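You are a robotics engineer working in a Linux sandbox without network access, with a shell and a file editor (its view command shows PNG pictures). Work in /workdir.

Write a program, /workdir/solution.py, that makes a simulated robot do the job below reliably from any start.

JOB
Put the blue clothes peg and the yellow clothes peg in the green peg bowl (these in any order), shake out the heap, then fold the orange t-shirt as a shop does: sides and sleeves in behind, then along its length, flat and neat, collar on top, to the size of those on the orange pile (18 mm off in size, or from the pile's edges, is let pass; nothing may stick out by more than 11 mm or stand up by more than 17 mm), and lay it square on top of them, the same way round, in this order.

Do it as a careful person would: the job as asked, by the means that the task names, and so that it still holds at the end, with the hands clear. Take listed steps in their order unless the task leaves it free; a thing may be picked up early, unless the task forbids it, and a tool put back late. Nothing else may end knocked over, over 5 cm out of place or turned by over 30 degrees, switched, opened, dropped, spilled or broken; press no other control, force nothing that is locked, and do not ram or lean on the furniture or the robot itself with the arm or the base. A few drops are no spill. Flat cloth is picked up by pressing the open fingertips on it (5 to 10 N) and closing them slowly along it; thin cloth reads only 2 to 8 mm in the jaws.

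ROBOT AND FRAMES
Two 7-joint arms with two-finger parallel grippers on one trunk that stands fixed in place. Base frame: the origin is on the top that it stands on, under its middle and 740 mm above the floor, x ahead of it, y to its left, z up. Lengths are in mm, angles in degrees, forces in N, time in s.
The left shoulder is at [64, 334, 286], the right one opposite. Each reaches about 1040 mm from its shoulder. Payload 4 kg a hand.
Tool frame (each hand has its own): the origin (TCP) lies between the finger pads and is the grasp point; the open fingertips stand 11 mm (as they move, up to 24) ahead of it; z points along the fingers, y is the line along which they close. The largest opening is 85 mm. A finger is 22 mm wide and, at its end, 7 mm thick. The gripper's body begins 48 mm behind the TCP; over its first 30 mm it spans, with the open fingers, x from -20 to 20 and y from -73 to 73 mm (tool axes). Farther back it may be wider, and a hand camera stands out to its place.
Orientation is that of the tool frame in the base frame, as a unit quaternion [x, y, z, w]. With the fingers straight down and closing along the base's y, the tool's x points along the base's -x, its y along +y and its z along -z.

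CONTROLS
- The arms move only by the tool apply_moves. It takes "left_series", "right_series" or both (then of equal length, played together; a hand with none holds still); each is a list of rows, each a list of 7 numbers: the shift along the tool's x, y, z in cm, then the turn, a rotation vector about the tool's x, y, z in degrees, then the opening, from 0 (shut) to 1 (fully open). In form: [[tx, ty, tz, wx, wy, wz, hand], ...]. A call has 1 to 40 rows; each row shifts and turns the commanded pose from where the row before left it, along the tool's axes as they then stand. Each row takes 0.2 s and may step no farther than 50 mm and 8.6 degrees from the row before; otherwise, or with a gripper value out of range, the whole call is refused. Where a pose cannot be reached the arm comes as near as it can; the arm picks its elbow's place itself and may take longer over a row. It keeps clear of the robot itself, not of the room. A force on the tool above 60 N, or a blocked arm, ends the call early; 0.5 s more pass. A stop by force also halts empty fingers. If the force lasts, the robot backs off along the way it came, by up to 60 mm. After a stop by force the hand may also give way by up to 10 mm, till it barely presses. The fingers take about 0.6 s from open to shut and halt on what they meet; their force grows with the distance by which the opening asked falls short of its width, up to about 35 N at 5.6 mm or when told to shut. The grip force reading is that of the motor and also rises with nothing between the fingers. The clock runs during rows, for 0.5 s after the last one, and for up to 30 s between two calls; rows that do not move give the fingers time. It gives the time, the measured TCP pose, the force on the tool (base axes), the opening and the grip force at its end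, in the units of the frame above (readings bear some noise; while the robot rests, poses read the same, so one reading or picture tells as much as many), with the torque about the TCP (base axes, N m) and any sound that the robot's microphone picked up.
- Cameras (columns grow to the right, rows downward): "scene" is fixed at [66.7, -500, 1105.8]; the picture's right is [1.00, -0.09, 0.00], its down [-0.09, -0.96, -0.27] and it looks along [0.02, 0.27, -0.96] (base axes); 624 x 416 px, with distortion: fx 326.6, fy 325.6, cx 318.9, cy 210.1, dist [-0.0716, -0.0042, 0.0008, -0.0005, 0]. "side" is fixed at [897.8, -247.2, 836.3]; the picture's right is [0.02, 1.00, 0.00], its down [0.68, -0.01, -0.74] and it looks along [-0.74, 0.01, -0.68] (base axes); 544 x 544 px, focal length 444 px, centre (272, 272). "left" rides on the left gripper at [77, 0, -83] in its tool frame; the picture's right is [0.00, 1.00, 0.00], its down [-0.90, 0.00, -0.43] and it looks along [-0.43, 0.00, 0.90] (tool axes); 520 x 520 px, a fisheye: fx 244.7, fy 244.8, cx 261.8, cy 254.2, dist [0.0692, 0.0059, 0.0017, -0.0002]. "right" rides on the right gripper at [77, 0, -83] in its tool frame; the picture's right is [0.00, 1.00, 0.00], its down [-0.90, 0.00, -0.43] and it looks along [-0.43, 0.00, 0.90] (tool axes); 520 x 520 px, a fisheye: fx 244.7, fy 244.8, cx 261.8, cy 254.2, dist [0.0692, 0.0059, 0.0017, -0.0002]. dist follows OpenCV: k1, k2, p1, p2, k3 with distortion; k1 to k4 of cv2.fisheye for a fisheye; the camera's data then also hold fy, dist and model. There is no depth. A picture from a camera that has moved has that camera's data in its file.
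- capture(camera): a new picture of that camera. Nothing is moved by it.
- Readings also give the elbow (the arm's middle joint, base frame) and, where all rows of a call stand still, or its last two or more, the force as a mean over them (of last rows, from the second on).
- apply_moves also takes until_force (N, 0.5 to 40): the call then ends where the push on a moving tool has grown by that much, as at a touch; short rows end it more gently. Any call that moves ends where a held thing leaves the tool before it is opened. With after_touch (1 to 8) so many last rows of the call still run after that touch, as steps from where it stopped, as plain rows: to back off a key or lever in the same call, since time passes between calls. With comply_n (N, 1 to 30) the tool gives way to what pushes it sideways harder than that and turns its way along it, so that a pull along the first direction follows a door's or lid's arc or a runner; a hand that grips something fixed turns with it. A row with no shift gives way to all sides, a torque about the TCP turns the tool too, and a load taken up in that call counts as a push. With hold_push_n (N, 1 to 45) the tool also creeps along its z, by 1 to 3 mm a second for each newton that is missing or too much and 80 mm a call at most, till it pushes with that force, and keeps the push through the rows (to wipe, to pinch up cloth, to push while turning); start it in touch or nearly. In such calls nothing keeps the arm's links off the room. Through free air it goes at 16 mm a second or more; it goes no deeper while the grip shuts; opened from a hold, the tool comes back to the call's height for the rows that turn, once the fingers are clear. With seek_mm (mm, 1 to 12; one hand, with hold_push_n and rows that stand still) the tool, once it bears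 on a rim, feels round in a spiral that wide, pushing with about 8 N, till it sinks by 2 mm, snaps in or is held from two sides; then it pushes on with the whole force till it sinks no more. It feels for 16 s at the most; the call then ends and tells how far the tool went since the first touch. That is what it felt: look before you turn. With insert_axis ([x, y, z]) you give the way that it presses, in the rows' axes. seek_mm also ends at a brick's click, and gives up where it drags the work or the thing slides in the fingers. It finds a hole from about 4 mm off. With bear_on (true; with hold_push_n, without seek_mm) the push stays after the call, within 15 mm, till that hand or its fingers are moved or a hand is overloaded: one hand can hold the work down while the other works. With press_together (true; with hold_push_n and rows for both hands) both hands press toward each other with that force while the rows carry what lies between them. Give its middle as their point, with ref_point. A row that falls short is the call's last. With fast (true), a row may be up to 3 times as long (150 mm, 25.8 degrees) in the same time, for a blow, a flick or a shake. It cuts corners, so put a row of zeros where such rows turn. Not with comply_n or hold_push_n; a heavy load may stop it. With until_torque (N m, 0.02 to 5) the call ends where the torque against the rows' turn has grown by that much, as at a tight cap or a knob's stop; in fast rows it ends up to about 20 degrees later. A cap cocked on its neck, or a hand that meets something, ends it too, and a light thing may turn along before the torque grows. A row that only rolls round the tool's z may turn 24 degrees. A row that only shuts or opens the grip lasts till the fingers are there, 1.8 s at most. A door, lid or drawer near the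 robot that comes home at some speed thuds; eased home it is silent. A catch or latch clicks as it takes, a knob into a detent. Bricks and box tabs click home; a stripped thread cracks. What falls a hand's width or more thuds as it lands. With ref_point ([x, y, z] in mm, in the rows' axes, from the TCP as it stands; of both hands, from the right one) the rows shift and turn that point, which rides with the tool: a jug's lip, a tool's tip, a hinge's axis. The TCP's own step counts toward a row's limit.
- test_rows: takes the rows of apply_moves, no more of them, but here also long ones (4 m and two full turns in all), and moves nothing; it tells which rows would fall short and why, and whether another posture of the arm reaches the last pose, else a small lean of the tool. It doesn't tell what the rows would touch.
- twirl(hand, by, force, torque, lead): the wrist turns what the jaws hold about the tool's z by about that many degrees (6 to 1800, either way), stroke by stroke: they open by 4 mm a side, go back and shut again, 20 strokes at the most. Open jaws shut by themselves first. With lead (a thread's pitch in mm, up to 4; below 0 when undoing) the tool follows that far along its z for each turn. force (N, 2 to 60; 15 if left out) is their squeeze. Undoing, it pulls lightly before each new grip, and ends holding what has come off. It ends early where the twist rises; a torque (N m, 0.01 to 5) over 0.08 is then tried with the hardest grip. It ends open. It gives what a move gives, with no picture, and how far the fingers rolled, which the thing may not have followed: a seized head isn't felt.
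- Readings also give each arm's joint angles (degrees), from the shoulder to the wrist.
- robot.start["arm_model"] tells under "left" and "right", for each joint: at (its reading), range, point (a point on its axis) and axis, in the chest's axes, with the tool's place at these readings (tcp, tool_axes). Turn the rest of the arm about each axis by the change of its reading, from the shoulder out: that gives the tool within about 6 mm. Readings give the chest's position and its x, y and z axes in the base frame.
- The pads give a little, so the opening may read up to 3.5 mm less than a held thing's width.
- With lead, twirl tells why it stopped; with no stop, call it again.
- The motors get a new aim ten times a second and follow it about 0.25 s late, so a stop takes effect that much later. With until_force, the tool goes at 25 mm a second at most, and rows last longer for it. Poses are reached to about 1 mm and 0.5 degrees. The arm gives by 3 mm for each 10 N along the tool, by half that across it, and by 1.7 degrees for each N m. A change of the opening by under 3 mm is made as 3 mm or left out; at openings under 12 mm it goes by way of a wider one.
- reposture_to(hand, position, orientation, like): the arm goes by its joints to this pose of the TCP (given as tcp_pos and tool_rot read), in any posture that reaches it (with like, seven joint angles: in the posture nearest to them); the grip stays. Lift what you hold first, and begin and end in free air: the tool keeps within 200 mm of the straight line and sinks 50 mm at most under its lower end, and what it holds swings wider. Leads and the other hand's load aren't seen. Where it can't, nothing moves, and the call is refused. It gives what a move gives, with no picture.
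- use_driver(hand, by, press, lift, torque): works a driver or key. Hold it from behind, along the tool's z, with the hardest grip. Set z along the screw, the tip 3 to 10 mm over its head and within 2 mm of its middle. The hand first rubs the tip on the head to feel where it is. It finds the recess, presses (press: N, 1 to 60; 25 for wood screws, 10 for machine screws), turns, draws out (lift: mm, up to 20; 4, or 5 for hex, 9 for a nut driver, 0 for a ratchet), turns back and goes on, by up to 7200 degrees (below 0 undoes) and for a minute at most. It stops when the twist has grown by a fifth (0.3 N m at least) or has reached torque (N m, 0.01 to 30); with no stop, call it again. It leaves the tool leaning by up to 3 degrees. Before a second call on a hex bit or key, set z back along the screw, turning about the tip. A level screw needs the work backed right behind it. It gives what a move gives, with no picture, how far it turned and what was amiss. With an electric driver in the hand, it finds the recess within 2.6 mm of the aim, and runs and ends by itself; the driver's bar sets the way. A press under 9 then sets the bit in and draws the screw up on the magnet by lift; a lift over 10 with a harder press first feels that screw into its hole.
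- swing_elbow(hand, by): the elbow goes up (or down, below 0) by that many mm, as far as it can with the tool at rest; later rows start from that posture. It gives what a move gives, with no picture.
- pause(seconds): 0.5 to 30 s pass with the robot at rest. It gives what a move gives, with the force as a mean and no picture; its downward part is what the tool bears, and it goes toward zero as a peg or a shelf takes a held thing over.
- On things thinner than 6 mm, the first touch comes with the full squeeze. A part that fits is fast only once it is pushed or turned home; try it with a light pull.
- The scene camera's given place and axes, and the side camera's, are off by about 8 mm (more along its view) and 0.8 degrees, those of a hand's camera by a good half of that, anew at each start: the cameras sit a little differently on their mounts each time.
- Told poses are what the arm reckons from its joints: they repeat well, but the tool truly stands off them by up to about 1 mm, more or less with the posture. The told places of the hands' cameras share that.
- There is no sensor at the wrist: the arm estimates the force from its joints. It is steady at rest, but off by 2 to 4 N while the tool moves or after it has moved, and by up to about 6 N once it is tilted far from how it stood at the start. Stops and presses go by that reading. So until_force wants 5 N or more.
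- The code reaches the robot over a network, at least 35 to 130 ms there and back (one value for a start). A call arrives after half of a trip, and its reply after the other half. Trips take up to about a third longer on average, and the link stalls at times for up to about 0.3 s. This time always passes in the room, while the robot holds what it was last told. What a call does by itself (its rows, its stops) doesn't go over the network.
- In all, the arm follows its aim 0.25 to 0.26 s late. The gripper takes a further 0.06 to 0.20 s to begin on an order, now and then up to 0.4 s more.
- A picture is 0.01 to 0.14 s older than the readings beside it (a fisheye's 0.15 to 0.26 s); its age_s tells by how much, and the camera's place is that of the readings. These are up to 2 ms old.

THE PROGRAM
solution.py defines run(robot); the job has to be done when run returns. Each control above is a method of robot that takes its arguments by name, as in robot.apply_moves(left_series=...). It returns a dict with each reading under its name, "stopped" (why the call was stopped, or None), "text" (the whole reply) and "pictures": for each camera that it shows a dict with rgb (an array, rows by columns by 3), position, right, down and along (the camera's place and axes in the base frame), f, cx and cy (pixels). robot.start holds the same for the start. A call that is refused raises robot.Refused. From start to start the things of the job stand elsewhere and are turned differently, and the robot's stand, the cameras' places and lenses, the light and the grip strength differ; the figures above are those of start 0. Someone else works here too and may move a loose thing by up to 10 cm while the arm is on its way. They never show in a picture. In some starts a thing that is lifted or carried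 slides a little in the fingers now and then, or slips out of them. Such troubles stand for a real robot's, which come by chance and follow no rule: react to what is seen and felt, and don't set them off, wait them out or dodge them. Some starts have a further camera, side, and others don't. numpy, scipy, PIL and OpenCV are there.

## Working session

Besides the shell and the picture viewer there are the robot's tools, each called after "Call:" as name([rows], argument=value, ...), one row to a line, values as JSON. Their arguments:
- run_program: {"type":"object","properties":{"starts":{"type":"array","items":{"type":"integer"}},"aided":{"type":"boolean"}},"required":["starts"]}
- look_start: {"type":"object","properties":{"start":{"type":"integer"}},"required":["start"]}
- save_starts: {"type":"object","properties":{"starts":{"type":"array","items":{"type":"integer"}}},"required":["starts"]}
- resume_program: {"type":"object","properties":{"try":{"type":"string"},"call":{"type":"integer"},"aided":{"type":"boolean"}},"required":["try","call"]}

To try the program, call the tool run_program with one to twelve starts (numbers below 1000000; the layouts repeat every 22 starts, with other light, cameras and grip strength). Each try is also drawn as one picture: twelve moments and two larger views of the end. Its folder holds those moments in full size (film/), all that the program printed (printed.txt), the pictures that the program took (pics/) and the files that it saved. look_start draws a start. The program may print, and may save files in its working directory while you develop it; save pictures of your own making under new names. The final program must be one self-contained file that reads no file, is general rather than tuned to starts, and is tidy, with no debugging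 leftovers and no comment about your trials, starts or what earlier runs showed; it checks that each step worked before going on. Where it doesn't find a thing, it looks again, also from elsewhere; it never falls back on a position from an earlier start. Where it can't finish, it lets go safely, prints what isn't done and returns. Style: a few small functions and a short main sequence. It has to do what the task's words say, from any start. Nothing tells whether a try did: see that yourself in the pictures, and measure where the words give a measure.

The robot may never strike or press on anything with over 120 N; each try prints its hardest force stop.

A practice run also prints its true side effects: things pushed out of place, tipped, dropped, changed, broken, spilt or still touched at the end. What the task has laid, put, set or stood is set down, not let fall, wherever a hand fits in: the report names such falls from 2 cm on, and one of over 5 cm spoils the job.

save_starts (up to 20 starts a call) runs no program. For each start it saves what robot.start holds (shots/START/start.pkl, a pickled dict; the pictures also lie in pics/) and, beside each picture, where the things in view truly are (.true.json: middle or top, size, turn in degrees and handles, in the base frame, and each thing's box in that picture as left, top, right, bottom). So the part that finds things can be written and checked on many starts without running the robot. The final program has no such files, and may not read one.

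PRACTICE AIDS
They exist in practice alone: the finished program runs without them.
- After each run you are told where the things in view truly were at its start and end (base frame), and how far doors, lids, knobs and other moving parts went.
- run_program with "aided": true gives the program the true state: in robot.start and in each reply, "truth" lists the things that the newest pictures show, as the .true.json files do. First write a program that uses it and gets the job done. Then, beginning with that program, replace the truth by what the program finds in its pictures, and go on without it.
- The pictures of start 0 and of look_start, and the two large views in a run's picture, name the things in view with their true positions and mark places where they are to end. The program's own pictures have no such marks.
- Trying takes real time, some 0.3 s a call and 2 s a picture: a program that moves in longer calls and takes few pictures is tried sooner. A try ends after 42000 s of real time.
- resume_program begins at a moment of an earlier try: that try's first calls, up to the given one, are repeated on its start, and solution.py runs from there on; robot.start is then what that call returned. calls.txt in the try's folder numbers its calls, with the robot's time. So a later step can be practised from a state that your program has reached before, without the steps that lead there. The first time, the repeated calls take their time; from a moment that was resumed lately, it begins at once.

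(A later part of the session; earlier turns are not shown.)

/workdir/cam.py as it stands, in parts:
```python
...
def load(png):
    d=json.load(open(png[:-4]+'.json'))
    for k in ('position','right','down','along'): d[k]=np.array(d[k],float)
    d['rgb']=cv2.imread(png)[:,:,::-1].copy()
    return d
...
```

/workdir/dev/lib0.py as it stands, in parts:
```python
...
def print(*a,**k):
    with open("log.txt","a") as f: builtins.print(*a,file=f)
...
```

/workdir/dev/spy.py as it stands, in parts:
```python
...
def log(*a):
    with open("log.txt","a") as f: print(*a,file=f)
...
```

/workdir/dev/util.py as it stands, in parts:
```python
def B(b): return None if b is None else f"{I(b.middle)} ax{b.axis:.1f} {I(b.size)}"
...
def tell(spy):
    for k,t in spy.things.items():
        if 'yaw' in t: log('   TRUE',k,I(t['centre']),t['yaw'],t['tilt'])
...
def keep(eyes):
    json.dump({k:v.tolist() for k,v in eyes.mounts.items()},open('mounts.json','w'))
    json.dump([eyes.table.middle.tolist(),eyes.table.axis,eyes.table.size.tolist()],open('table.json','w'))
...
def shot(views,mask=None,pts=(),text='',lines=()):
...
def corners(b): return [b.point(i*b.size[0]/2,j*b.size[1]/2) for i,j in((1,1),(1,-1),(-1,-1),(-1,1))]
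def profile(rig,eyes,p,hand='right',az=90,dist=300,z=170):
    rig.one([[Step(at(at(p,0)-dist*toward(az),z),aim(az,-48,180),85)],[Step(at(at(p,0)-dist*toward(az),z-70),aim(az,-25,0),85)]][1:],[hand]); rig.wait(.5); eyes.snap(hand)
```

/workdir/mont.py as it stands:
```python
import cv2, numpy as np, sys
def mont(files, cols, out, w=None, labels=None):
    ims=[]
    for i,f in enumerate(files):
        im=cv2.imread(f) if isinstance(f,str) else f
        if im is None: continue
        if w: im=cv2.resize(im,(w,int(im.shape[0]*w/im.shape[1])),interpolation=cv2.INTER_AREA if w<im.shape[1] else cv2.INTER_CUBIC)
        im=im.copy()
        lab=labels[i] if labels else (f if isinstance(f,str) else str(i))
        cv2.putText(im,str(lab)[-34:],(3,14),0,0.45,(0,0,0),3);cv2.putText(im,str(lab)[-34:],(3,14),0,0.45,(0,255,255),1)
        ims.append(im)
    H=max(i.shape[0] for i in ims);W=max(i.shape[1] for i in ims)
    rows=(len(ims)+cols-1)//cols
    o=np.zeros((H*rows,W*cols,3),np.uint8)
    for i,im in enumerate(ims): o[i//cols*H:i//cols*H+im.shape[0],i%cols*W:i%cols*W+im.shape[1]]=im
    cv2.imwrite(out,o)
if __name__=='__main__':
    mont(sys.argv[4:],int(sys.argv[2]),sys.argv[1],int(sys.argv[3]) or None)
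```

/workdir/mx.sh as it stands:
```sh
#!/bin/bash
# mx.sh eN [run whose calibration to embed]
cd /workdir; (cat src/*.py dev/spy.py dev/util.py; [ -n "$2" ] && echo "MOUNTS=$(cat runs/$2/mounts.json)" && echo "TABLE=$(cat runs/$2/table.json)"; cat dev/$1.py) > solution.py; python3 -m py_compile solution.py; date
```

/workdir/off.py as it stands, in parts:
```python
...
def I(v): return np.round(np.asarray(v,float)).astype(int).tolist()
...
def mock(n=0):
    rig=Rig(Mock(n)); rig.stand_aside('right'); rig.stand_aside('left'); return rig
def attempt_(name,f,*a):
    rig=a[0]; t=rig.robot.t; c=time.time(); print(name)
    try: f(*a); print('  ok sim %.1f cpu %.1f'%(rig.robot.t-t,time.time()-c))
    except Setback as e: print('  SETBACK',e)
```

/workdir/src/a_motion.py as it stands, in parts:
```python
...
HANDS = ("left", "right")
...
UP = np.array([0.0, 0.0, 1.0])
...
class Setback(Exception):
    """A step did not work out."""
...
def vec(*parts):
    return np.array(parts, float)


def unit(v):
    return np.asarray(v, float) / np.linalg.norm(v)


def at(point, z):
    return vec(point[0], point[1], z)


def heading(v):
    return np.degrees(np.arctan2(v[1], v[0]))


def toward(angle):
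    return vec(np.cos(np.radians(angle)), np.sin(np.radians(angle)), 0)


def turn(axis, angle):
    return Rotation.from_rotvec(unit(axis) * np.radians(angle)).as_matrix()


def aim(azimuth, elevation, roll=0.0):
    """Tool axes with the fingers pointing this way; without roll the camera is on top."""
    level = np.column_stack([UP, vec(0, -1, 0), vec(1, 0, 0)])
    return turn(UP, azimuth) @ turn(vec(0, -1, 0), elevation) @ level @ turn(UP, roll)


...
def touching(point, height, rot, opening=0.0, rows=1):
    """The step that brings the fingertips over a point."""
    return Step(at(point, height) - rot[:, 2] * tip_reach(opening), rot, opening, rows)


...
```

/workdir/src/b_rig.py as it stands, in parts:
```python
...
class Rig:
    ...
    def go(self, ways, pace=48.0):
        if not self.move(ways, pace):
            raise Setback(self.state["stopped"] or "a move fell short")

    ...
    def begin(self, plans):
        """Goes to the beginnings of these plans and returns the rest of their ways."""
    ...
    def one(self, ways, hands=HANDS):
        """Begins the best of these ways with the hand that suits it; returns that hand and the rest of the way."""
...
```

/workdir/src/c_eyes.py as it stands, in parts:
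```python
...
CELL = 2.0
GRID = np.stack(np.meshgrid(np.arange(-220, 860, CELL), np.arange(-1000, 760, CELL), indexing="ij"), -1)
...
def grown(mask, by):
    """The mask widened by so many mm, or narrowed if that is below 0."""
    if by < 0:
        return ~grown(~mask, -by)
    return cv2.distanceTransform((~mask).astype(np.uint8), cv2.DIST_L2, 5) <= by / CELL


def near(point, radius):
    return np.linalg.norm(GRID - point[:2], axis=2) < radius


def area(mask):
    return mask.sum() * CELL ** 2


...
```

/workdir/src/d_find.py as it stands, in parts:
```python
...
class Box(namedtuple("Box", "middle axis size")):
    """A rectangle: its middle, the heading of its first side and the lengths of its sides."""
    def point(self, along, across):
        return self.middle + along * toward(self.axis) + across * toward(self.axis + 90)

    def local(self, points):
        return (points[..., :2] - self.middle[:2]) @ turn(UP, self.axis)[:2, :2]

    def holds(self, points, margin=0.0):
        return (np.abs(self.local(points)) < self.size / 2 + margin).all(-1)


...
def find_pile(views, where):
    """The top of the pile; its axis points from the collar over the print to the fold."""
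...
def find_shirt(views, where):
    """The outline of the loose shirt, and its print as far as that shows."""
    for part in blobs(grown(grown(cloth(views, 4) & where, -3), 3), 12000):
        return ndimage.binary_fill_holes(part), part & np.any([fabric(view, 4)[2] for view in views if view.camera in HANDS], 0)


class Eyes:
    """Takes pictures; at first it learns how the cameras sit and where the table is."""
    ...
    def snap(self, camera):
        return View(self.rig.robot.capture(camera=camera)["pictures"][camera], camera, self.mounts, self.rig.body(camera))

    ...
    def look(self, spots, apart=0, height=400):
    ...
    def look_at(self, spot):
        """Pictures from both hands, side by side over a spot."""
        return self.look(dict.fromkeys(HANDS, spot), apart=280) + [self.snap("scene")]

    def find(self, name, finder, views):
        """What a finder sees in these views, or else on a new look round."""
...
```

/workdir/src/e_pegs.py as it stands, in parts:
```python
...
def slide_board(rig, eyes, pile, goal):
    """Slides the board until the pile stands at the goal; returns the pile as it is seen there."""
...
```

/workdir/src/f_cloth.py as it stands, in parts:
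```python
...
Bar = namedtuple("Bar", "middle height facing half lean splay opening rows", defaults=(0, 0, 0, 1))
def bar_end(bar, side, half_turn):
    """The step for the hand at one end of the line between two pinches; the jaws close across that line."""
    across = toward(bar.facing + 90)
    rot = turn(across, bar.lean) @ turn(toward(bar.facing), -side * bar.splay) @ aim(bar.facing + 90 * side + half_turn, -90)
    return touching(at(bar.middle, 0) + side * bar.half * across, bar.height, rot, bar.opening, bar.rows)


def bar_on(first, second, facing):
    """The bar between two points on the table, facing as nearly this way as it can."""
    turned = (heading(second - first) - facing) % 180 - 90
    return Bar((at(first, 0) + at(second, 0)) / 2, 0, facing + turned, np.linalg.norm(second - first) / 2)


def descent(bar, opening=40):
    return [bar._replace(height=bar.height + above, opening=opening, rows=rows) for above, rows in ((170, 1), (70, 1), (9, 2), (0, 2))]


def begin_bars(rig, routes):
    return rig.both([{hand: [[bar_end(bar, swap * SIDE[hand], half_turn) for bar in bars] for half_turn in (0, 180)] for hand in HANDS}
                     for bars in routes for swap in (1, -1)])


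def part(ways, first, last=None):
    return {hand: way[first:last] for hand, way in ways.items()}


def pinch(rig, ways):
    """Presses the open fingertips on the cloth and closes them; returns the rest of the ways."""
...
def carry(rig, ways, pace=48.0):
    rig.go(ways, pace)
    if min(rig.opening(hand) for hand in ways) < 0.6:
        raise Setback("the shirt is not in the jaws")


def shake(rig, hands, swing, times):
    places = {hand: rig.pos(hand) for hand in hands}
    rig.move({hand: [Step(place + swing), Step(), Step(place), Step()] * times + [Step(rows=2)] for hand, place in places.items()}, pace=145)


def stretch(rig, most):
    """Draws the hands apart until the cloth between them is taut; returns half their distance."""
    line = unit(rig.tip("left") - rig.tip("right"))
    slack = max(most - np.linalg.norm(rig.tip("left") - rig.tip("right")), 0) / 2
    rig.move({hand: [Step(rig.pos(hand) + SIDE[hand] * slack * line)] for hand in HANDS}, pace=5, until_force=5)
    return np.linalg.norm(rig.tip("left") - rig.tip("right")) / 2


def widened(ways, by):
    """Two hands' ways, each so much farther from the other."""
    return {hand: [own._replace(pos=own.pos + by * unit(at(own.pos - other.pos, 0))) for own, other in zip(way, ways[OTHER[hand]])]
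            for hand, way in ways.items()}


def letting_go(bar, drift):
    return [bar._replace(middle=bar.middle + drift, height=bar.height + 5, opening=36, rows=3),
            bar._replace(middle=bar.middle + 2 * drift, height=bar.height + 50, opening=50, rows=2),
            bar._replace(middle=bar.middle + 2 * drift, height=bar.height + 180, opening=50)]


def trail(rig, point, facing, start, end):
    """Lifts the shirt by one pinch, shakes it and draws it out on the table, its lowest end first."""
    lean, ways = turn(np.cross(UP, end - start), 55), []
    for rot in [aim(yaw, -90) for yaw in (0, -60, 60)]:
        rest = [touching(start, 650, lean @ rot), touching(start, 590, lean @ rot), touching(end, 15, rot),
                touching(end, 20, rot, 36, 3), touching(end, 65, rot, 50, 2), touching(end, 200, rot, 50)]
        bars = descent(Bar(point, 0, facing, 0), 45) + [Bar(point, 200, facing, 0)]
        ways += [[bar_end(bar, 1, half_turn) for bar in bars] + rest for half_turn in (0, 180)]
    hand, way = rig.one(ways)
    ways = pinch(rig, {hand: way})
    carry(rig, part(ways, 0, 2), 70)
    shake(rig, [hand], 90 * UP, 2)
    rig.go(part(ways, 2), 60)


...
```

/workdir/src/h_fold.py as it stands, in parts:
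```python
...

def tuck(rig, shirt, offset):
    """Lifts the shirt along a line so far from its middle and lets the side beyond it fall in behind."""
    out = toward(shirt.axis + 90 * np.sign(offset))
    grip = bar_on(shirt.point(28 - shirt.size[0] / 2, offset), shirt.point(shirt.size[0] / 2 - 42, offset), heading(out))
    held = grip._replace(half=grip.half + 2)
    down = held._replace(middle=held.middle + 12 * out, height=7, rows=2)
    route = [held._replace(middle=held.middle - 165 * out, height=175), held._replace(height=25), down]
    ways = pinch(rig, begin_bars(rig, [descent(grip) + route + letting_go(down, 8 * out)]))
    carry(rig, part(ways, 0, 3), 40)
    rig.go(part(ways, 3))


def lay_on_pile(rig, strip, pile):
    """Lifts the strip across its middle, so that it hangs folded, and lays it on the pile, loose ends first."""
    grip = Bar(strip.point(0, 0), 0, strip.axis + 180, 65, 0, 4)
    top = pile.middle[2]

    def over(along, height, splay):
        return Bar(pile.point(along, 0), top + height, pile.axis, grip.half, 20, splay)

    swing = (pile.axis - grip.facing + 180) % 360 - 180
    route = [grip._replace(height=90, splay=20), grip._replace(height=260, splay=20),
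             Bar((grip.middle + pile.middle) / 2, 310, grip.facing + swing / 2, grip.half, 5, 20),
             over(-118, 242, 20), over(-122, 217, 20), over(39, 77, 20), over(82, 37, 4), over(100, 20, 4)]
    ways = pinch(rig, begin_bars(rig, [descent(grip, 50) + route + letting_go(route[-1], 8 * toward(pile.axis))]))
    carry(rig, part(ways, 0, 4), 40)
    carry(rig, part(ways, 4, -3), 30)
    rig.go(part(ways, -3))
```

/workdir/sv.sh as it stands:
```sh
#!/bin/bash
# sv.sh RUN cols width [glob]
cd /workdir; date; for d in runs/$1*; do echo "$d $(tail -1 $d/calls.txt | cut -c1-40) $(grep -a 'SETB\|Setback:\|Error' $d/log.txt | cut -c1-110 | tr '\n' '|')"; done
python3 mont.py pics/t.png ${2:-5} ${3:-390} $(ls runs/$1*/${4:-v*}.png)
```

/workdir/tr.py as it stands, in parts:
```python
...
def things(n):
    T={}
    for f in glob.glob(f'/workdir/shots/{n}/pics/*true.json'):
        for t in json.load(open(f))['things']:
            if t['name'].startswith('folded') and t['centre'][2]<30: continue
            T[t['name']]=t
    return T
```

```bash
cd /workdir; cat runs/041_start4/log.txt | cut -c1-220; wc -l runs/040_start4/calls.txt; tail -42 runs/040_start4/calls.txt | cut -c1-120; head -5 runs/041_start4/calls.txt
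```

```text
      T [[436,-29,2],[535,-7,16],[168,7,7],[362,-27,1]] neck [364,62,3] open 0.26 top 72.0 C[[527,50],[164,18],[174,-41],[524,-102]]
   plan left room 1.00 way [] of 1 cpu 0.01
   plan right room 1.00 way [] of 1 cpu 0.01
1 [294|2] apply   L[283,420,400] o49.6 F[0,-1,1] q[13,-6,32,95,1,98,-2]
2 [296|4] apply   R[297,94,400] o50.6 F[1,2,0] q[45,16,-23,73,7,80,-6]
3 [297|4] pause  
4 [297|5] captu left 
5 [297|6] captu right 
6 [297|7] captu scene 
   > find_pile [340, 312, 48] ax-0.3 [230, 206]
   plan left room 1.00 way [] of 1 cpu 0.01
   plan right room 1.00 way [] of 1 cpu 0.01
7 [300|10] apply   R[282,-232,401] o50.6 F[-1,2,0] q[21,-12,-2,100,-1,89,1]
8 [303|11] apply   L[284,126,398] o49.6 F[1,2,1] q[37,-8,-4,98,0,81,1]
9 [304|12] pause  
10 [304|13] captu left 
11 [304|13] captu right 
12 [304|14] captu scene 
Traceback (most recent call last):
  File "solution.py", line 940, in run
    try: f(robot)
         ~^^^^^^^
  File "solution.py", line 986, in run
    s=see('flat'); tuck(rig,s,93)
  File "solution.py", line 985, in see
    V=eyes.look_at((340,-65)); m,w=find_shirt(V,free); s=outline(m,-90); log('SHIRT',B(s),'print',I(s.local(GRID[w].mean(0)))); shot(V,m,[],t,[corners(s)]); return s
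                                                         ~~~~~~~^^^^^^^
  File "solution.py", line 847, in outline
    sides = np.array([np.percentile(across[np.abs(along - mark) < 5], [0, 100]) for mark in marks])
                      ~~~~~~~~~~~~~^^^^^^^^^^^^^^^^^^^^^^^^^^^^^^^^^^^^^^^^^^^^
IndexError: index -1 is out of bounds for axis 0 with size 0

154 runs/040_start4/calls.txt
113 202.8 s capture
114 205.5 s apply_moves
115 207.8 s apply_moves
116 209.1 s apply_moves
117 210.8 s apply_moves
118 211.6 s apply_moves
119 212.5 s apply_moves
120 213.7 s apply_moves
121 216.4 s apply_moves
122 218.6 s apply_moves
123 219.4 s apply_moves
124 222.1 s apply_moves
125 225.6 s apply_moves
126 228.0 s apply_moves
127 229.7 s apply_moves
128 232.6 s apply_moves
129 233.7 s pause
130 233.9 s capture
131 234.1 s capture
132 234.2 s capture
133 241.3 s reposture_to
134 242.7 s apply_moves
135 245.0 s apply_moves
136 246.6 s apply_moves
137 247.7 s apply_moves
138 248.5 s apply_moves
139 250.1 s apply_moves
140 251.3 s apply_moves
141 255.0 s apply_moves
142 256.6 s apply_moves
143 257.6 s apply_moves
144 262.3 s apply_moves
145 266.7 s apply_moves
146 270.0 s apply_moves
147 274.0 s reposture_to
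148 274.8 s apply_moves
149 278.6 s reposture_to
150 279.4 s apply_moves
151 280.6 s pause
152 280.7 s capture
153 280.9 s capture
154 281.1 s capture
1 8.0 s reposture_to
2 8.8 s apply_moves
3 13.3 s apply_moves
4 14.4 s pause
5 14.5 s capture
```

```bash
cd /workdir && cat tr.py; cat > t5.py <<'E'
from off import *
from tr import things
for n in range(22):
    T=things(n); T={t['name']:t for t in T} if isinstance(T,list) else T
    s=T['orange t-shirt']; c=vec(*s['centre']); o=np.array(s['own_corners'])
    b=T['shirt board']
    print(n,I(c[:2]),'hHSsN',[int(heading(p-c)) for p in list(o)+[vec(*s['neck'])]],s['top_z'],'board',I(b['centre'][:2]),b['yaw'])
E
./py t5.py
```

```text
import glob,json,numpy as np
def things(n):
    T={}
    for f in glob.glob(f'/workdir/shots/{n}/pics/*true.json'):
        for t in json.load(open(f))['things']:
            if t['name'].startswith('folded') and t['centre'][2]<30: continue
            T[t['name']]=t
    return T
0 [16, -687] hHSsN [-4, -85, 99, -51, 150] 131.0 board [298, -80] 93.0
1 [154, -597] hHSsN [-20, -99, 83, -66, 134] 131.0 board [280, -19] 99.0
2 [141, -650] hHSsN [-2, -80, 100, -48, 152] 131.0 board [333, -109] 95.0
3 [88, -721] hHSsN [-22, -101, 81, -68, 133] 131.0 board [344, -119] 87.0
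4 [84, -629] hHSsN [-13, -92, 89, -60, 141] 131.0 board [335, -25] 90.0
5 [47, -755] hHSsN [-22, -102, 80, -68, 131] 131.0 board [294, -175] 88.0
6 [78, -630] hHSsN [12, -68, 116, -34, 167] 131.0 board [360, -84] 87.0
7 [20, -582] hHSsN [-12, -92, 90, -59, 142] 131.0 board [280, -15] 91.0
8 [159, -632] hHSsN [11, -67, 115, -35, 165] 131.0 board [301, -70] 96.0
9 [128, -570] hHSsN [-22, -102, 80, -69, 131] 131.0 board [337, -24] 98.0
10 [100, -706] hHSsN [-21, -99, 82, -67, 133] 131.0 board [352, -128] 92.0
11 [15, -792] hHSsN [-7, -87, 95, -54, 146] 131.0 board [287, -178] 89.0
12 [205, -622] hHSsN [8, -70, 112, -38, 163] 131.0 board [353, -27] 100.0
13 [87, -670] hHSsN [-20, -99, 83, -67, 134] 131.0 board [351, -50] 97.0
14 [35, -627] hHSsN [7, -68, 111, -38, 163] 131.0 board [228, -58] 93.0
15 [589, -372] hHSsN [56, -24, 159, 9, -149] 131.0 board [261, 141] 136.0
16 [26, -627] hHSsN [-1, -80, 101, -48, 153] 131.0 board [288, -22] 90.0
17 [71, -594] hHSsN [-25, -104, 77, -72, 129] 131.0 board [367, -16] 95.0
18 [74, -672] hHSsN [-18, -97, 84, -65, 136] 131.0 board [372, -78] 92.0
19 [64, -714] hHSsN [-5, -85, 96, -52, 148] 131.0 board [325, -122] 95.0
20 [77, -725] hHSsN [2, -78, 105, -44, 157] 131.0 board [319, -159] 89.0
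21 [106, -557] hHSsN [-17, -97, 85, -63, 137] 131.0 board [334, -33] 89.0
```

```bash
cd /workdir && python3 - <<'E'
p='src/f_cloth.py'; s=open(p).read()
s=s[:s.index("def trail(")].rstrip()+"\n"
open(p,'w').write(s)
E
cat > src/g_spread.py <<'E'


# ---------------------------------------------------------------- shaking out

SHIRT = vec(472, 346)
Bench = namedtuple("Bench", "free line far hem")


def extremity(mask, direction):
    """A place to pinch just inside the point that lies farthest this way."""
    cells = GRID[mask]
    return at(cells[np.linalg.norm(cells - cells[np.argmax(cells @ toward(direction)[:2])], axis=1) < 30].mean(0), 0)


def hem_heading(mask):
    """The heading toward the hem, if that shows as a straight edge with square corners."""
    cells, fills = GRID[mask], {}
    for direction in range(0, 360, 3):
        along, across = (cells @ turn(UP, direction)[:2, :2]).T
        end = across[along > along.max() - 110]
        if np.ptp(end) < 1.1 * SHIRT[1] and np.ptp(along) > 220:
            fills[direction] = len(end) * CELL ** 2 / 110 / max(np.ptp(end), SHIRT[1])
    if max(fills.values(), default=0) > 0.87:
        return max(fills, key=fills.get)


def outline(mask, axis):
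    """The box along the straight sides of the shirt's lower part, from the hem to the collar."""
    frame = Box(vec(0, 0, 0), axis, None)
    along, across = frame.local(GRID[mask]).T
    marks = along.min() + np.linspace(0.1, 0.53, 20) * np.ptp(along)
    sides = np.array([np.percentile(across[np.abs(along - mark) < 5], [0, 100]) for mark in marks])
    slope, offset = np.polyfit(marks, sides.mean(1), 1)
    frame = Box(frame.point(0, offset), axis + np.degrees(slope), None)
    along, across = frame.local(GRID[mask]).T
    hem, collar = np.percentile(along[np.abs(across) < 80], [0.1, 99.9])
    return Box(frame.point((hem + collar) / 2, 0), frame.axis, vec(collar - hem, np.median(np.diff(sides))))


def lies_flat(mask, shirt):
    """Whether the body shows in its full size, with both shoulders."""
    along, across = np.moveaxis(shirt.local(GRID), 2, 0)
    body = shirt.holds(GRID, -12) & (along + 0.45 * np.abs(across) < shirt.size[0] / 2 - 8) & (along < shirt.size[0] / 2 - 25)
    return (np.abs(shirt.size - SHIRT) < 20).all() and area(body & ~mask) < 300


def drawing_out(bench, rot):
    """The way on which one hand draws the hanging shirt out along the table, its lowest end first."""
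    start, end = vec(bench.line, -560, 0), vec(bench.line, bench.hem - 30, 0)
    lean = turn(np.cross(UP, end - start), 55) @ rot
    return [touching(start, 640, lean), touching(end - vec(0, 50, 0), 20, rot), touching(end, 15, rot),
            touching(end, 20, rot, 36, 3), touching(end, 65, rot, 50, 2), touching(end, 200, rot, 50)]


def trail(rig, bench, point, facing):
    """Lifts the shirt by one pinch, shakes it and draws it out."""
    bars = descent(Bar(point, 0, facing, 0), 45) + [Bar(point, 200, facing, 0)]
    hand, way = rig.one([[bar_end(bar, 1, half_turn) for bar in bars] + drawing_out(bench, aim(yaw, -90))
                         for yaw in (0, -60, 60) for half_turn in (0, 180)])
    ways = pinch(rig, {hand: way})
    carry(rig, part(ways, 0, 2), 70)
    shake(rig, [hand], 90 * UP, 2)
    carry(rig, part(ways, 2, -3), 60)
    rig.go(part(ways, -3), 60)


def fling(rig, grip, routes, widest):
    """Lifts the shirt by two pinches to the start of a route, draws it taut, shakes it and lays it behind the hands."""
    ways = pinch(rig, begin_bars(rig, [descent(grip) + [grip._replace(height=120), between(grip, route[0]), *route]
                                       + letting_go(route[-1], 0) for route in routes]))
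    carry(rig, part(ways, 0, 3), 70)
    ways = widened(part(ways, 2), stretch(rig, widest) - grip.half - 8)
    rig.go(part(ways, 0, 1))
    shake(rig, HANDS, 70 * unit(routes[0][-1].middle - routes[0][0].middle) + 40 * UP, 2)
    carry(rig, part(ways, 1, -3))
    rig.go(part(ways, -3))


def between(grip, hang):
    return Bar((grip.middle + hang.middle) / 2, 0.7 * hang.height, (grip.facing + hang.facing) / 2, grip.half)


def by_a_corner(rig, bench, mask):
    middle = at(GRID[mask].mean(0), 0)
    spans = np.array([np.linalg.norm(GRID - chain.foot[:2], axis=2) for chain in rig.chain.values()]).min(0)
    handy = mask & grown(bench.free, -30) & (spans > 180) & (spans < 740) & ~near(vec(0, 0), 190)
    if not handy.any():
        raise Setback("the shirt is out of reach")
    corner = max((extremity(handy, direction) for direction in range(0, 360, 15)),
                 key=lambda p: np.linalg.norm(p - middle) + 0.3 * np.linalg.norm(p))
    trail(rig, bench, corner, heading(corner - middle) - 90)


def by_the_end(rig, bench, mask):
    trail(rig, bench, extremity(mask, -90), 0)


def fling_inward(rig, bench, first, second, drop):
    """Lays the shirt toward the robot, so that what hung lowest, this far below the hands, lies farthest out."""
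    grip = bar_on(first, second, 0)
    hang = Bar(vec(bench.far, -330, 0), drop + 70, 0, grip.half, -17)
    end = Bar(vec(170, -330, 0), 18, 0, grip.half)
    fling(rig, grip, [[hang, hang._replace(height=drop), end._replace(height=max(18, drop - bench.far + 160)), end]], 640)


def by_both_ends(rig, bench, mask):
    fling_inward(rig, bench, extremity(mask, -90), extremity(mask, 90), 330)


def by_the_sleeves(rig, bench, mask):
    tip = extremity(mask, 0)
    other = max((extremity(mask, direction) for direction in (100, -100)), key=lambda p: np.linalg.norm(p - tip))
    fling_inward(rig, bench, tip, other, 400)


def by_the_hem(rig, bench, mask, turn_over=False):
    hem = (hem_heading(mask) + 90) % 360 - 90
    grip = bar_on(extremity(mask & lower_part(mask, hem), hem + 40), extremity(mask & lower_part(mask, hem), hem - 40), hem)
    routes = []
    for facing, lean in ((270, -40), (-90, -40), (90, 40))[::1 if turn_over else -1]:
        hang = Bar(vec(bench.line, bench.hem - 365, 0), 505, facing, grip.half, lean)
        end = Bar(vec(bench.line, bench.hem, 0), 12, facing, grip.half)
        routes.append([hang, end._replace(height=100), end])
    fling(rig, grip, routes, 420)


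def lower_part(mask, hem):
    along = GRID @ toward(hem)[:2]
    return along > along[mask].max() - 110
E
echo
```

```text
(no output)
```

```bash
cd /workdir && python3 - <<'E'
p='src/g_spread.py'; s=open(p).read()
s=s.replace("""    carry(rig, part(ways, 1, -3))
    rig.go(part(ways, -3))
""","""    carry(rig, part(ways, 1, -5), 149)
    carry(rig, part(ways, -5, -3))
    rig.go(part(ways, -3))
""")
a=s.index("def by_the_hem")
s=s[:a]+'''def by_the_hem(rig, bench, mask, turn_over=False):
    """Swings the collar out to the right and draws the hem toward the pile."""
    hem = (hem_heading(mask) + 90) % 360 - 90
    along = GRID @ toward(hem)[:2]
    grip = bar_on(*[extremity(mask & (along > along[mask].max() - 110), hem + side) for side in (40, -40)], hem)
    path = [(-250, 515, 25), (-395, 515, 38), (-395, 515, 38), (-395, 440, 38), (-345, 340, 35), (-45, 45, 5), (0, 12, 0)]
    routes = [[Bar(vec(bench.line, bench.hem + y, 0), z, facing, grip.half, lean * toward(facing)[1]) for y, z, lean in path]
              for facing in ((270, -90) if turn_over else (90, 270, -90))]
    fling(rig, grip, routes, 420)
'''
s+='''

def next_hold(mask, done):
    """How to take the shirt up next, given its shape and the holds since it was last a heap."""
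    if hem_heading(mask) is not None and done.count(by_the_hem) < 3:
        return by_the_hem
    if done[-1:] == [by_the_end] and (np.ptp(GRID[mask][:, 1]) > 510 or len(done) > 3):
        return by_both_ends
    following = {by_a_corner: by_the_end, by_the_end: by_the_end, by_both_ends: by_the_sleeves}
    return following.get(done[-1], by_a_corner) if done else by_a_corner


def see_shirt(eyes, bench):
    return eyes.find("shirt", lambda views: find_shirt(views, bench.free), eyes.look(
        {"left": (bench.line, bench.hem - 150), "right": (bench.line - 30, -380)}) + [eyes.snap("scene")])


def shake_out(rig, eyes, bench):
    """Works the shirt until it lies flat, print up, with its hem toward the pile; returns its outline."""
    done = []
    for _ in range(20):
        mask, mark = see_shirt(eyes, bench)
        hem = hem_heading(mask)
        shirt = None if hem is None else outline(mask, hem - 180)
        flat = shirt is not None and lies_flat(mask, shirt)
        if flat and area(mark) < 800:
            by_the_hem(rig, bench, mask, turn_over=True)
        elif flat and abs(hem - 90) < 12 and abs(shirt.middle[0] - bench.line) < 40:
            return shirt
        else:
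            hold = next_hold(mask, done)
            done = [hold] if hold is by_a_corner else done + [hold]
            hold(rig, bench, mask)
    raise Setback("the shirt does not come to lie flat")
'''
open(p,'w').write(s)
E
cat > t3.py <<'E'
from off import *
rig=mock()
M=lambda r,k: np.load(f'runs/040_start{r}/m{k:02d}.npz')['mask']
for cx in (345,309):
    bench=Bench(GRID[...,0]<cx+171,cx,cx+121,150)
    for name,f,m in (('corner',by_a_corner,M(1,1)),('end',by_the_end,M(1,2)),('D',by_both_ends,M(1,3)),('S',by_the_sleeves,M(1,4)),('H',by_the_hem,M(1,5)),('H2',by_the_hem,M(4,6))):
        attempt_(name,f,rig,bench,m)
    attempt_('flip',by_the_hem,rig,bench,M(4,6),True)
for f in sorted(glob.glob('runs/040*/m*.npz')):
    m=np.load(f)['mask']; h=hem_heading(m)
    if h is not None: s=outline(m,h-180); print(f,h,I(s.middle),s.axis,I(s.size),lies_flat(m,s))
E
./py t3.py
```

```text
corner
  ok sim 17.4 cpu 0.5
end
   right room 0.45 at leg 1.62 miss 0 alone 0.45 q[30, 26, 8, 141, 20, 19, -132] p[295, -281, 54] z[0, -18, -98]
  ok sim 17.5 cpu 0.7
D
  ok sim 24.0 cpu 0.5
S
  ok sim 28.0 cpu 0.5
H
   right room 0.40 at leg 7.75 miss 0 alone 0.64 q[4, 17, -51, 61, 52, 108, -47] p[493, -234, 535] z[40, -45, -80]
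  ok sim 23.2 cpu 2.4
H2
   right room 0.32 at leg 7.50 miss 0 alone 0.81 q[9, 16, -42, 61, 49, 106, -45] p[496, -234, 535] z[40, -45, -80]
  ok sim 26.0 cpu 2.4
flip
   right room 0.21 at leg 7.62 miss 0 alone 0.99 q[16, 14, -30, 61, 45, 104, 137] p[496, -234, 535] z[40, -45, -80]
  ok sim 36.1 cpu 1.8
corner
  ok sim 28.7 cpu 0.5
end
   right room 0.40 at leg 4.75 miss 0 alone 0.40 q[14, -6, -5, 89, 49, 111, -38] p[303, -475, 544] z[-4, -77, -64]
  ok sim 21.7 cpu 0.7
D
  ok sim 23.8 cpu 0.5
S
  ok sim 28.0 cpu 0.5
H
  ok sim 23.2 cpu 0.6
H2
   left room 0.47 at leg 3.50 miss 0 alone 0.47 q[49, 19, 7, 140, -19, 29, -24] p[189, 160, 83] z[-17, 0, -98]
  ok sim 26.2 cpu 2.6
flip
   right room 0.32 at leg 5.62 miss 0 alone 1.34 q[41, 11, -4, 65, 16, 100, 102] p[410, -110, 480] z[23, -14, -96]
  ok sim 40.5 cpu 1.8
runs/040_start1/m05.npz 3 [286, -339, 0] -182.4499239374668 [317, 341] False
runs/040_start3/m05.npz 3 [290, -332, 0] -179.48512446977745 [360, 341] False
runs/040_start3/m06.npz 90 [342, -53, 0] -90.88548022883856 [448, 348] False
runs/040_start4/m05.npz 0 [290, -335, 0] -182.80526089304317 [361, 342] False
runs/040_start4/m06.npz 90 [332, -67, 0] -91.51052509625394 [470, 350] True
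runs/040_start5/m05.npz 3 [286, -331, 0] -186.10276831706295 [345, 349] False
```

```bash
cd /workdir && python3 - <<'E'
p='src/h_fold.py'; s=open(p).read()
a=s.index("def outline"); b=s.index("def tuck")
s=s[:a]+"ROLL = 13.0\n\n\n"+s[b:]
s=s.replace("def lay_on_pile",'''def fold_sides(rig, eyes, bench, shirt, width):
    """Folds both sides and sleeves in behind; returns the outline of the strip."""
    tuck(rig, shirt, width / 2 - ROLL)
    shirt = outline(see_shirt(eyes, bench)[0], shirt.axis)
    tuck(rig, shirt, shirt.size[1] / 2 - width + ROLL)
    return outline(see_shirt(eyes, bench)[0], shirt.axis)


def lay_on_pile''')
open(p,'w').write(s)
E
cat >> dev/util.py <<'E'
_fs=find_shirt
def find_shirt(V,free):
    r=_fs(V,free)
    if r is not None:
        m,w=r; h=hem_heading(m); s=outline(m,-90 if h is None else h-180)
        log('SHIRT',h,B(s),'print',area(w),I(s.local(GRID[w].mean(0))) if w.any() else ''); shot(V,m,[],f'{LAST[0]} hem {h} {I(s.size)}',[corners(s)])
    return r
LAST=['']
def named(name):
    f=globals()[name]
    def g(*a,**k):
        log('STEP',name); LAST[0]=name[-7:]; return f(*a,**k)
    globals()[name]=g
for _n in ('by_a_corner','by_the_end','by_both_ends','by_the_sleeves','by_the_hem','tuck','lay_on_pile'): named(_n)
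E
cat > dev/e17.py <<'E'
@guarded
def run(robot):
    rig,spy=begin(robot)
    eyes=Eyes(rig); keep(eyes)
    pile=find_pile(eyes.latest,eyes.top)
    pile=slide_board(rig,eyes,pile,vec(max(pile.middle[0],325),304,0)); tell(spy)
    edge=eyes.table.middle[0]+eyes.table.size[0]/2
    bench=Bench(eyes.top&~pile.holds(GRID,15),min(edge-171,345),min(edge-50,480),pile.middle[1]-160)
    shirt=shake_out(rig,eyes,bench)
    strip=fold_sides(rig,eyes,bench,shirt,212)
    lay_on_pile(rig,strip,pile)
    V=eyes.look_at(pile.middle); find_pile(V,near(pile.middle,250)); shot(V,None,[],'end'); tell(spy)
    profile(rig,eyes,pile.middle)
E
sed -i 's/for _ in range(20):/for _ in range(8):/' src/g_spread.py; ./mx.sh e17
```

```text
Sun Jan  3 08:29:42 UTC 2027
```

Call:
run_program(starts=[0,1,2,3,4,5], aided=true)

```text
start 0: the program ran to its end; ended at 351 s after 198 calls; force stops 0; side effects: pile board was pushed out of place; picture: runs/042_start0/film.png
truly, at the start (base frame, mm): blue clothes peg middle [331.0, 47.0, 20.0], turned 81.0 degrees; green peg bowl middle [211.0, 41.0, 32.0], turned 93.0 degrees; yellow clothes peg middle [391.0, 51.0, 20.0], turned 105.0 degrees; orange t-shirt middle [16.0, -687.0, 35.0], its own corners (two of the hem, then the upper outer ends) [[95.0, -693.0, 2.0], [18.0, -711.0, 2.0], [0.0, -587.0, 1.0], [75.0, -760.0, 3.0]], the middle of its top edge [-77.0, -634.0, 2.0], 18% lying open; folded orange t-shirt middle [308.0, -146.0, 43.0], turned 94.0 degrees; folded orange t-shirt middle [302.0, -153.0, 22.0], turned 92.0 degrees; shirt board middle [298.0, -80.0, 6.0], turned 93.0 degrees
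truly, at the end (base frame, mm): blue clothes peg middle [343.0, 502.0, 20.0], turned 80.0 degrees; green peg bowl middle [223.0, 498.0, 32.0], turned 92.0 degrees; yellow clothes peg middle [403.0, 504.0, 20.0], turned 104.0 degrees; orange t-shirt middle [229.0, -301.0, 9.0], its own corners (two of the hem, then the upper outer ends) [[424.0, -481.0, 2.0], [446.0, -139.0, 7.0], [161.0, -33.0, 1.0], [180.0, -544.0, 1.0]], the middle of its top edge [176.0, -278.0, 6.0], 65% lying open; folded orange t-shirt middle [315.0, 309.0, 43.0], turned 93.0 degrees; folded orange t-shirt middle [310.0, 303.0, 22.0], turned 91.0 degrees

start 1: the program ran to its end; ended at 341 s after 196 calls; force stops 0; side effects: pile board was pushed out of place; class tee is still touched; picture: runs/042_start1/film.png
truly, at the start (base frame, mm): blue clothes peg middle [301.0, 111.0, 20.0], turned 87.0 degrees; green peg bowl middle [183.0, 93.0, 32.0], turned 99.0 degrees; yellow clothes peg middle [361.0, 120.0, 20.0], turned 111.0 degrees; orange t-shirt middle [154.0, -597.0, 35.0], its own corners (two of the hem, then the upper outer ends) [[229.0, -625.0, 2.0], [150.0, -621.0, 2.0], [166.0, -497.0, 1.0], [191.0, -684.0, 3.0]], the middle of its top edge [79.0, -521.0, 2.0], 18% lying open; folded orange t-shirt middle [296.0, -84.0, 43.0], turned 100.0 degrees; folded orange t-shirt middle [291.0, -92.0, 22.0], turned 97.0 degrees; shirt board middle [280.0, -19.0, 6.0], turned 99.0 degrees
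truly, at the end (base frame, mm): blue clothes peg middle [361.0, 507.0, 20.0], turned 79.0 degrees; green peg bowl middle [241.0, 505.0, 32.0], turned 91.0 degrees; yellow clothes peg middle [421.0, 509.0, 20.0], turned 103.0 degrees; orange t-shirt middle [187.0, -263.0, 16.0], its own corners (two of the hem, then the upper outer ends) [[380.0, -89.0, 2.0], [181.0, -110.0, 32.0], [167.0, -481.0, 9.0], [185.0, -131.0, 17.0]], the middle of its top edge [177.0, -381.0, 2.0], 33% lying open

start 2: the program ran to its end; ended at 94 s after 60 calls; force stops 0; side effects: pile board was pushed out of place; picture: runs/042_start2/film.png
truly, at the start (base frame, mm): blue clothes peg middle [363.0, 19.0, 20.0], turned 83.0 degrees; green peg bowl middle [260.0, 8.0, 32.0], turned -84.0 degrees; yellow clothes peg middle [423.0, 24.0, 20.0], turned 107.0 degrees; orange t-shirt middle [141.0, -650.0, 35.0], its own corners (two of the hem, then the upper outer ends) [[221.0, -653.0, 2.0], [145.0, -674.0, 2.0], [122.0, -551.0, 1.0], [203.0, -721.0, 3.0]], the middle of its top edge [47.0, -601.0, 2.0], 18% lying open; folded orange t-shirt middle [344.0, -175.0, 43.0], turned 96.0 degrees; folded orange t-shirt middle [340.0, -182.0, 22.0], turned 93.0 degrees; shirt board middle [333.0, -109.0, 6.0], turned 95.0 degrees
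truly, at the end (base frame, mm): blue clothes peg middle [363.0, 505.0, 20.0], turned 81.0 degrees; green peg bowl middle [261.0, 497.0, 32.0], turned -86.0 degrees; yellow clothes peg middle [423.0, 508.0, 20.0], turned 105.0 degrees; orange t-shirt middle [141.0, -650.0, 35.0], its own corners (two of the hem, then the upper outer ends) [[221.0, -653.0, 2.0], [145.0, -674.0, 2.0], [122.0, -551.0, 1.0], [203.0, -721.0, 3.0]], the middle of its top edge [47.0, -601.0, 2.0], 18% lying open; folded orange t-shirt middle [338.0, 311.0, 43.0], turned 94.0 degrees; folded orange t-shirt middle [333.0, 305.0, 22.0], turned 91.0 degrees; shirt board middle [329.0, 379.0, 6.0], turned 93.0 degrees
truly, parts that move: light switch rocker turns from -7 (shut) to 7 (open) degrees: 7 at the start, 7 to 7 on the way, 7 at the end

start 3: the program ran to its end; ended at 99 s after 60 calls; force stops 0; side effects: pile board was pushed out of place; picture: runs/042_start3/film.png
truly, at the start (base frame, mm): blue clothes peg middle [390.0, 4.0, 20.0], turned 75.0 degrees; green peg bowl middle [271.0, 10.0, 32.0], turned 87.0 degrees; yellow clothes peg middle [469.0, 14.0, 20.0], turned 67.0 degrees; orange t-shirt middle [88.0, -721.0, 35.0], its own corners (two of the hem, then the upper outer ends) [[162.0, -751.0, 2.0], [83.0, -745.0, 2.0], [103.0, -621.0, 1.0], [122.0, -809.0, 3.0]], the middle of its top edge [15.0, -643.0, 2.0], 18% lying open; folded orange t-shirt middle [346.0, -186.0, 43.0], turned 88.0 degrees; shirt board middle [344.0, -119.0, 6.0], turned 87.0 degrees; folded orange t-shirt middle [340.0, -192.0, 22.0], turned 86.0 degrees
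truly, at the end (base frame, mm): blue clothes peg middle [395.0, 503.0, 20.0], turned 76.0 degrees; green peg bowl middle [275.0, 508.0, 32.0], turned 88.0 degrees; yellow clothes peg middle [473.0, 514.0, 20.0], turned 68.0 degrees; orange t-shirt middle [88.0, -721.0, 35.0], its own corners (two of the hem, then the upper outer ends) [[162.0, -751.0, 2.0], [83.0, -745.0, 2.0], [103.0, -621.0, 1.0], [122.0, -809.0, 3.0]], the middle of its top edge [15.0, -643.0, 2.0], 18% lying open; folded orange t-shirt middle [352.0, 312.0, 43.0], turned 89.0 degrees; folded orange t-shirt middle [346.0, 306.0, 22.0], turned 86.0 degrees; shirt board middle [349.0, 380.0, 6.0], turned 88.0 degrees
truly, parts that move: light switch rocker turns from -7 (shut) to 7 (open) degrees: 7 at the start, 7 to 7 on the way, 7 at the end

start 4: the program ran to its end; ended at 354 s after 191 calls; force stops 0; side effects: pile board was pushed out of place; class tee is still touched; picture: runs/042_start4/film.png
truly, at the start (base frame, mm): blue clothes peg middle [375.0, 100.0, 20.0], turned 78.0 degrees; green peg bowl middle [255.0, 100.0, 32.0], turned 90.0 degrees; yellow clothes peg middle [438.0, 124.0, 20.0], turned -43.0 degrees; orange t-shirt middle [84.0, -629.0, 35.0], its own corners (two of the hem, then the upper outer ends) [[162.0, -648.0, 2.0], [83.0, -653.0, 2.0], [85.0, -528.0, 1.0], [130.0, -711.0, 3.0]], the middle of its top edge [1.0, -562.0, 2.0], 18% lying open; folded orange t-shirt middle [340.0, -92.0, 43.0], turned 91.0 degrees; folded orange t-shirt middle [335.0, -98.0, 22.0], turned 89.0 degrees; shirt board middle [335.0, -25.0, 6.0], turned 90.0 degrees
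truly, at the end (base frame, mm): blue clothes peg middle [375.0, 504.0, 20.0], turned 78.0 degrees; green peg bowl middle [255.0, 505.0, 32.0], turned 90.0 degrees; yellow clothes peg middle [438.0, 528.0, 20.0], turned -43.0 degrees; orange t-shirt middle [260.0, 282.0, 187.0], its own corners (two of the hem, then the upper outer ends) [[269.0, 227.0, 55.0], [253.0, 306.0, 119.0], [252.0, 301.0, 147.0], [254.0, 268.0, 71.0]], the middle of its top edge [195.0, 305.0, 87.0], 9% lying open; folded orange t-shirt middle [340.0, 312.0, 43.0], turned 91.0 degrees; folded orange t-shirt middle [334.0, 306.0, 22.0], turned 88.0 degrees; shirt board middle [335.0, 380.0, 6.0], turned 90.0 degrees

start 5: the program ran to its end; ended at 99 s after 60 calls; force stops 0; side effects: pile board was pushed out of place; picture: runs/042_start5/film.png
truly, at the start (base frame, mm): blue clothes peg middle [330.0, -58.0, 20.0], turned 93.0 degrees; green peg bowl middle [218.0, -47.0, 32.0], turned 88.0 degrees; yellow clothes peg middle [398.0, -53.0, 20.0], turned 100.0 degrees; orange t-shirt middle [47.0, -755.0, 35.0], its own corners (two of the hem, then the upper outer ends) [[121.0, -786.0, 2.0], [42.0, -778.0, 2.0], [64.0, -655.0, 1.0], [81.0, -843.0, 3.0]], the middle of its top edge [-24.0, -676.0, 2.0], 18% lying open; folded orange t-shirt middle [297.0, -242.0, 43.0], turned 89.0 degrees; shirt board middle [294.0, -175.0, 6.0], turned 88.0 degrees; folded orange t-shirt middle [291.0, -248.0, 22.0], turned 87.0 degrees
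truly, at the end (base frame, mm): blue clothes peg middle [356.0, 495.0, 20.0], turned 93.0 degrees; green peg bowl middle [244.0, 506.0, 32.0], turned 88.0 degrees; yellow clothes peg middle [424.0, 500.0, 20.0], turned 100.0 degrees; orange t-shirt middle [47.0, -755.0, 35.0], its own corners (two of the hem, then the upper outer ends) [[121.0, -786.0, 2.0], [42.0, -778.0, 2.0], [64.0, -655.0, 1.0], [81.0, -843.0, 3.0]], the middle of its top edge [-24.0, -676.0, 2.0], 18% lying open; folded orange t-shirt middle [323.0, 311.0, 43.0], turned 89.0 degrees; folded orange t-shirt middle [317.0, 305.0, 22.0], turned 87.0 degrees; shirt board middle [320.0, 379.0, 6.0], turned 88.0 degrees
truly, parts that move: light switch rocker turns from -7 (shut) to 7 (open) degrees: 7 at the start, 7 to 7 on the way, 7 at the end
```

```bash
cd /workdir && ./sv.sh 042 5 390; for n in 0 1 2 4; do echo == $n; grep -av '^  *[~^]*$' runs/042_start$n/log.txt | grep -a -B9 '^Traceback' | cut -c1-230; tail -3 runs/042_start$n/log.txt; done
```

```text
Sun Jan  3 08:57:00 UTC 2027
runs/042_start0 198 350.6 s apply_moves <run_path>.Setback: the shirt does not come to lie flat|
runs/042_start1 196 340.6 s apply_moves <run_path>.Setback: the shirt does not come to lie flat|
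runs/042_start2 60 94.0 s apply_moves <run_path>.Setback: the shirt is not in the jaws|
runs/042_start3 60 98.7 s apply_moves <run_path>.Setback: the shirt is not in the jaws|
runs/042_start4 191 353.8 s apply_moves <run_path>.Setback: a move fell short|
runs/042_start5 60 98.7 s apply_moves <run_path>.Setback: the shirt is not in the jaws|
== 0
      T [[436,-472,120],[443,-141,104],[448,-36,456],[449,-591,483]] neck [481,-310,421] open 0.15 top 498.0 C[[448,-36],[436,-33],[446,-589],[449,-591]]
195 [345|1407] apply   L[444,-74,493] o3.2 F[-1,-1,0] q[48,26,-16,43,24,97,34] R[445,-584,492] o2.8 F[0,2,0] q[-40,12,1,61,-11,94,-51]
      T [[460,-478,118],[479,-144,103],[449,-36,456],[449,-591,483]] neck [484,-311,421] open 0.15 top 498.0 C[[449,-36],[437,-33],[446,-588],[449,-591]]
196 [346|1415] apply   L[446,-76,423] o3.2 F[-1,-1,0] q[46,28,-16,52,22,92,32] R[446,-583,424] o2.8 F[1,3,-1] q[-40,10,1,76,-11,81,-48]
      T [[433,-476,49],[441,-144,32],[449,-36,388],[449,-591,415]] neck [481,-311,349] open 0.15 top 430.0 C[[449,-36],[436,-33],[447,-588],[449,-591]]
197 [348|1443] apply   L[167,-75,45] o3.2 F[1,-1,1] q[62,39,-18,110,20,34,-3] R[171,-582,40] o2.8 F[0,2,1] q[-65,29,4,135,-11,19,-11]
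      T [[430,-479,2],[444,-140,7],[157,-34,13],[171,-589,30]] neck [183,-307,6] open 0.64 top 47.0 C[[444,-140],[144,-30],[171,-589],[432,-481]]
198 [351|1452] apply   L[171,-77,219] o50.8 F[0,-1,0] q[56,23,-26,98,11,62,5] R[171,-584,220] o50.5 F[0,-1,-2] q[-54,2,13,122,0,56,-23]
      T [[424,-481,2],[446,-139,7],[161,-33,1],[180,-544,1]] neck [176,-278,6] open 0.65 top 46.0 C[[446,-139],[150,-26],[128,-510],[425,-482]]
Traceback (most recent call last):
<run_path>.Setback: the shirt does not come to lie flat

== 1
      T [[413,-116,161],[447,-102,480],[447,-540,479],[455,-132,473]] neck [468,-400,451] open 0.15 top 511.0 C[[449,-548],[452,-97],[405,-112],[449,-548]]
193 [335|1425] apply   L[441,-113,492] o4.3 F[0,-1,1] q[48,23,-17,51,23,84,28] R[444,-542,494] o3.1 F[0,2,-3] q[-19,8,22,66,-14,93,-52]
      T [[437,-109,157],[447,-101,480],[448,-540,479],[455,-132,473]] neck [478,-391,422] open 0.18 top 510.0 C[[449,-548],[447,-92],[383,-157],[449,-548]]
194 [336|1434] apply   L[442,-117,422] o4.3 F[1,0,1] q[50,29,-16,52,25,87,28] R[443,-541,424] o3.1 F[0,4,-2] q[-18,6,21,81,-13,80,-51]
      T [[492,-103,90],[448,-104,411],[447,-539,410],[455,-133,400]] neck [476,-392,350] open 0.16 top 439.0 C[[509,-111],[446,-93],[448,-547],[448,-547]]
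195 [338|1465] apply   L[170,-120,44] o4.1 F[1,0,0] q[64,42,-18,102,20,39,-4] R[169,-548,41] o3.1 F[0,4,-1] q[-57,32,16,132,-24,32,4]
      T [[383,-90,2],[171,-107,33],[169,-543,26],[174,-134,19]] neck [176,-386,2] open 0.31 top 64.0 C[[170,-550],[384,-89],[126,-91],[170,-550]]
196 [341|1482] apply   L[171,-118,219] o49.9 F[-1,1,-1] q[59,28,-25,90,12,65,3] R[170,-543,220] o50.4 F[-1,2,-2] q[-41,-1,24,125,-1,59,-24]
      T [[380,-89,2],[181,-110,32],[167,-481,9],[185,-131,17]] neck [177,-381,2] open 0.33 top 52.0 C[[381,-87],[117,-95],[155,-475],[211,-451]]
Traceback (most recent call last):
<run_path>.Setback: the shirt does not come to lie flat

== 2
   plan left room 1.00 way [] of 1 cpu 0.01
53 [82|81] apply   L[370,411,401] o85.2 F[0,0,0] q[-2,1,13,89,0,91,0]
54 [86|83] apply   R[35,-760,190] o44.3 F[0,0,1] q[-62,28,45,101,-22,61,-17]
55 [87|84] apply   R[36,-760,92] o44.3 F[1,-1,1] q[-68,37,38,108,-31,47,-10]
56 [88|85] apply   R[35,-761,31] o44.3 F[0,-2,2] q[-71,43,33,110,-37,38,-4]
57 [89|85] apply   R[35,-761,27] o44.3 F[0,-1,2] q[-72,43,32,110,-38,37,-4]
58 [89|86] apply   R[35,-761,24] o44.3 F[1,-2,3] q[-72,44,32,110,-38,36,-4]
59 [90|87] apply   R[35,-760,26] o0.0 F[1,0,0] q[-72,44,32,110,-38,37,-4]
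60 [94|91] apply   R[340,-541,655] o0.0 F[-1,0,1] q[-1,-8,-6,72,52,98,1]
Traceback (most recent call last):
<run_path>.Setback: the shirt is not in the jaws

== 4
187 [344|1313] apply   L[269,-41,25] o50.6 F[3,42,-16] q[39,45,-34,112,47,36,-106] R[400,-65,30] o49.9 F[-6,-37,24] q[24,42,-17,106,14,36,-49]
      T [[386,185,2],[273,177,2],[362,-195,6],[294,-183,7]] neck [333,-292,2] open 0.57 top 22.0 C[[432,-283],[449,183],[228,182],[223,-274]]
188 [345|1320] apply   L[269,-41,25] o50.6 F[3,42,-13] q[39,46,-35,111,48,37,-106] R[400,-66,30] o49.9 F[-6,-37,24] q[24,42,-17,106,14,36,-49]
189 [346|1328] apply   L[270,-41,24] o51.2 F[1,43,-2] q[39,46,-35,111,48,37,-106] R[400,-66,30] o49.9 F[-6,-38,24] q[24,43,-17,106,14,36,-49]
      T [[386,185,2],[273,177,2],[362,-195,6],[294,-183,7]] neck [333,-292,2] open 0.57 top 22.0 C[[432,-283],[449,183],[228,182],[223,-273]]
190 [348|1346] apply   L[270,-43,29] o6.7 F[0,34,-5] q[40,44,-34,112,49,36,-108] R[401,-64,30] o2.9 F[-4,-35,18] q[23,42,-17,107,14,35,-48]
      T [[384,182,2],[264,158,2],[363,-184,6],[295,-171,7]] neck [332,-277,2] open 0.52 top 26.0 C[[433,-269],[443,180],[219,158],[223,-255]]
191 [354|1423] apply   L[268,308,348] o5.1 F[1,-2,2] q[0,-2,11,105,-11,95,99] R[279,248,280] o2.6 F[0,0,0] q[55,43,-8,52,-17,83,-144]
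      T [[269,228,55],[258,307,119],[256,302,146],[256,269,71]] neck [205,311,86] open 0.09 top 344.0 C[[324,253],[221,367],[182,303],[281,194]]
Traceback (most recent call last):
<run_path>.Setback: a move fell short
```

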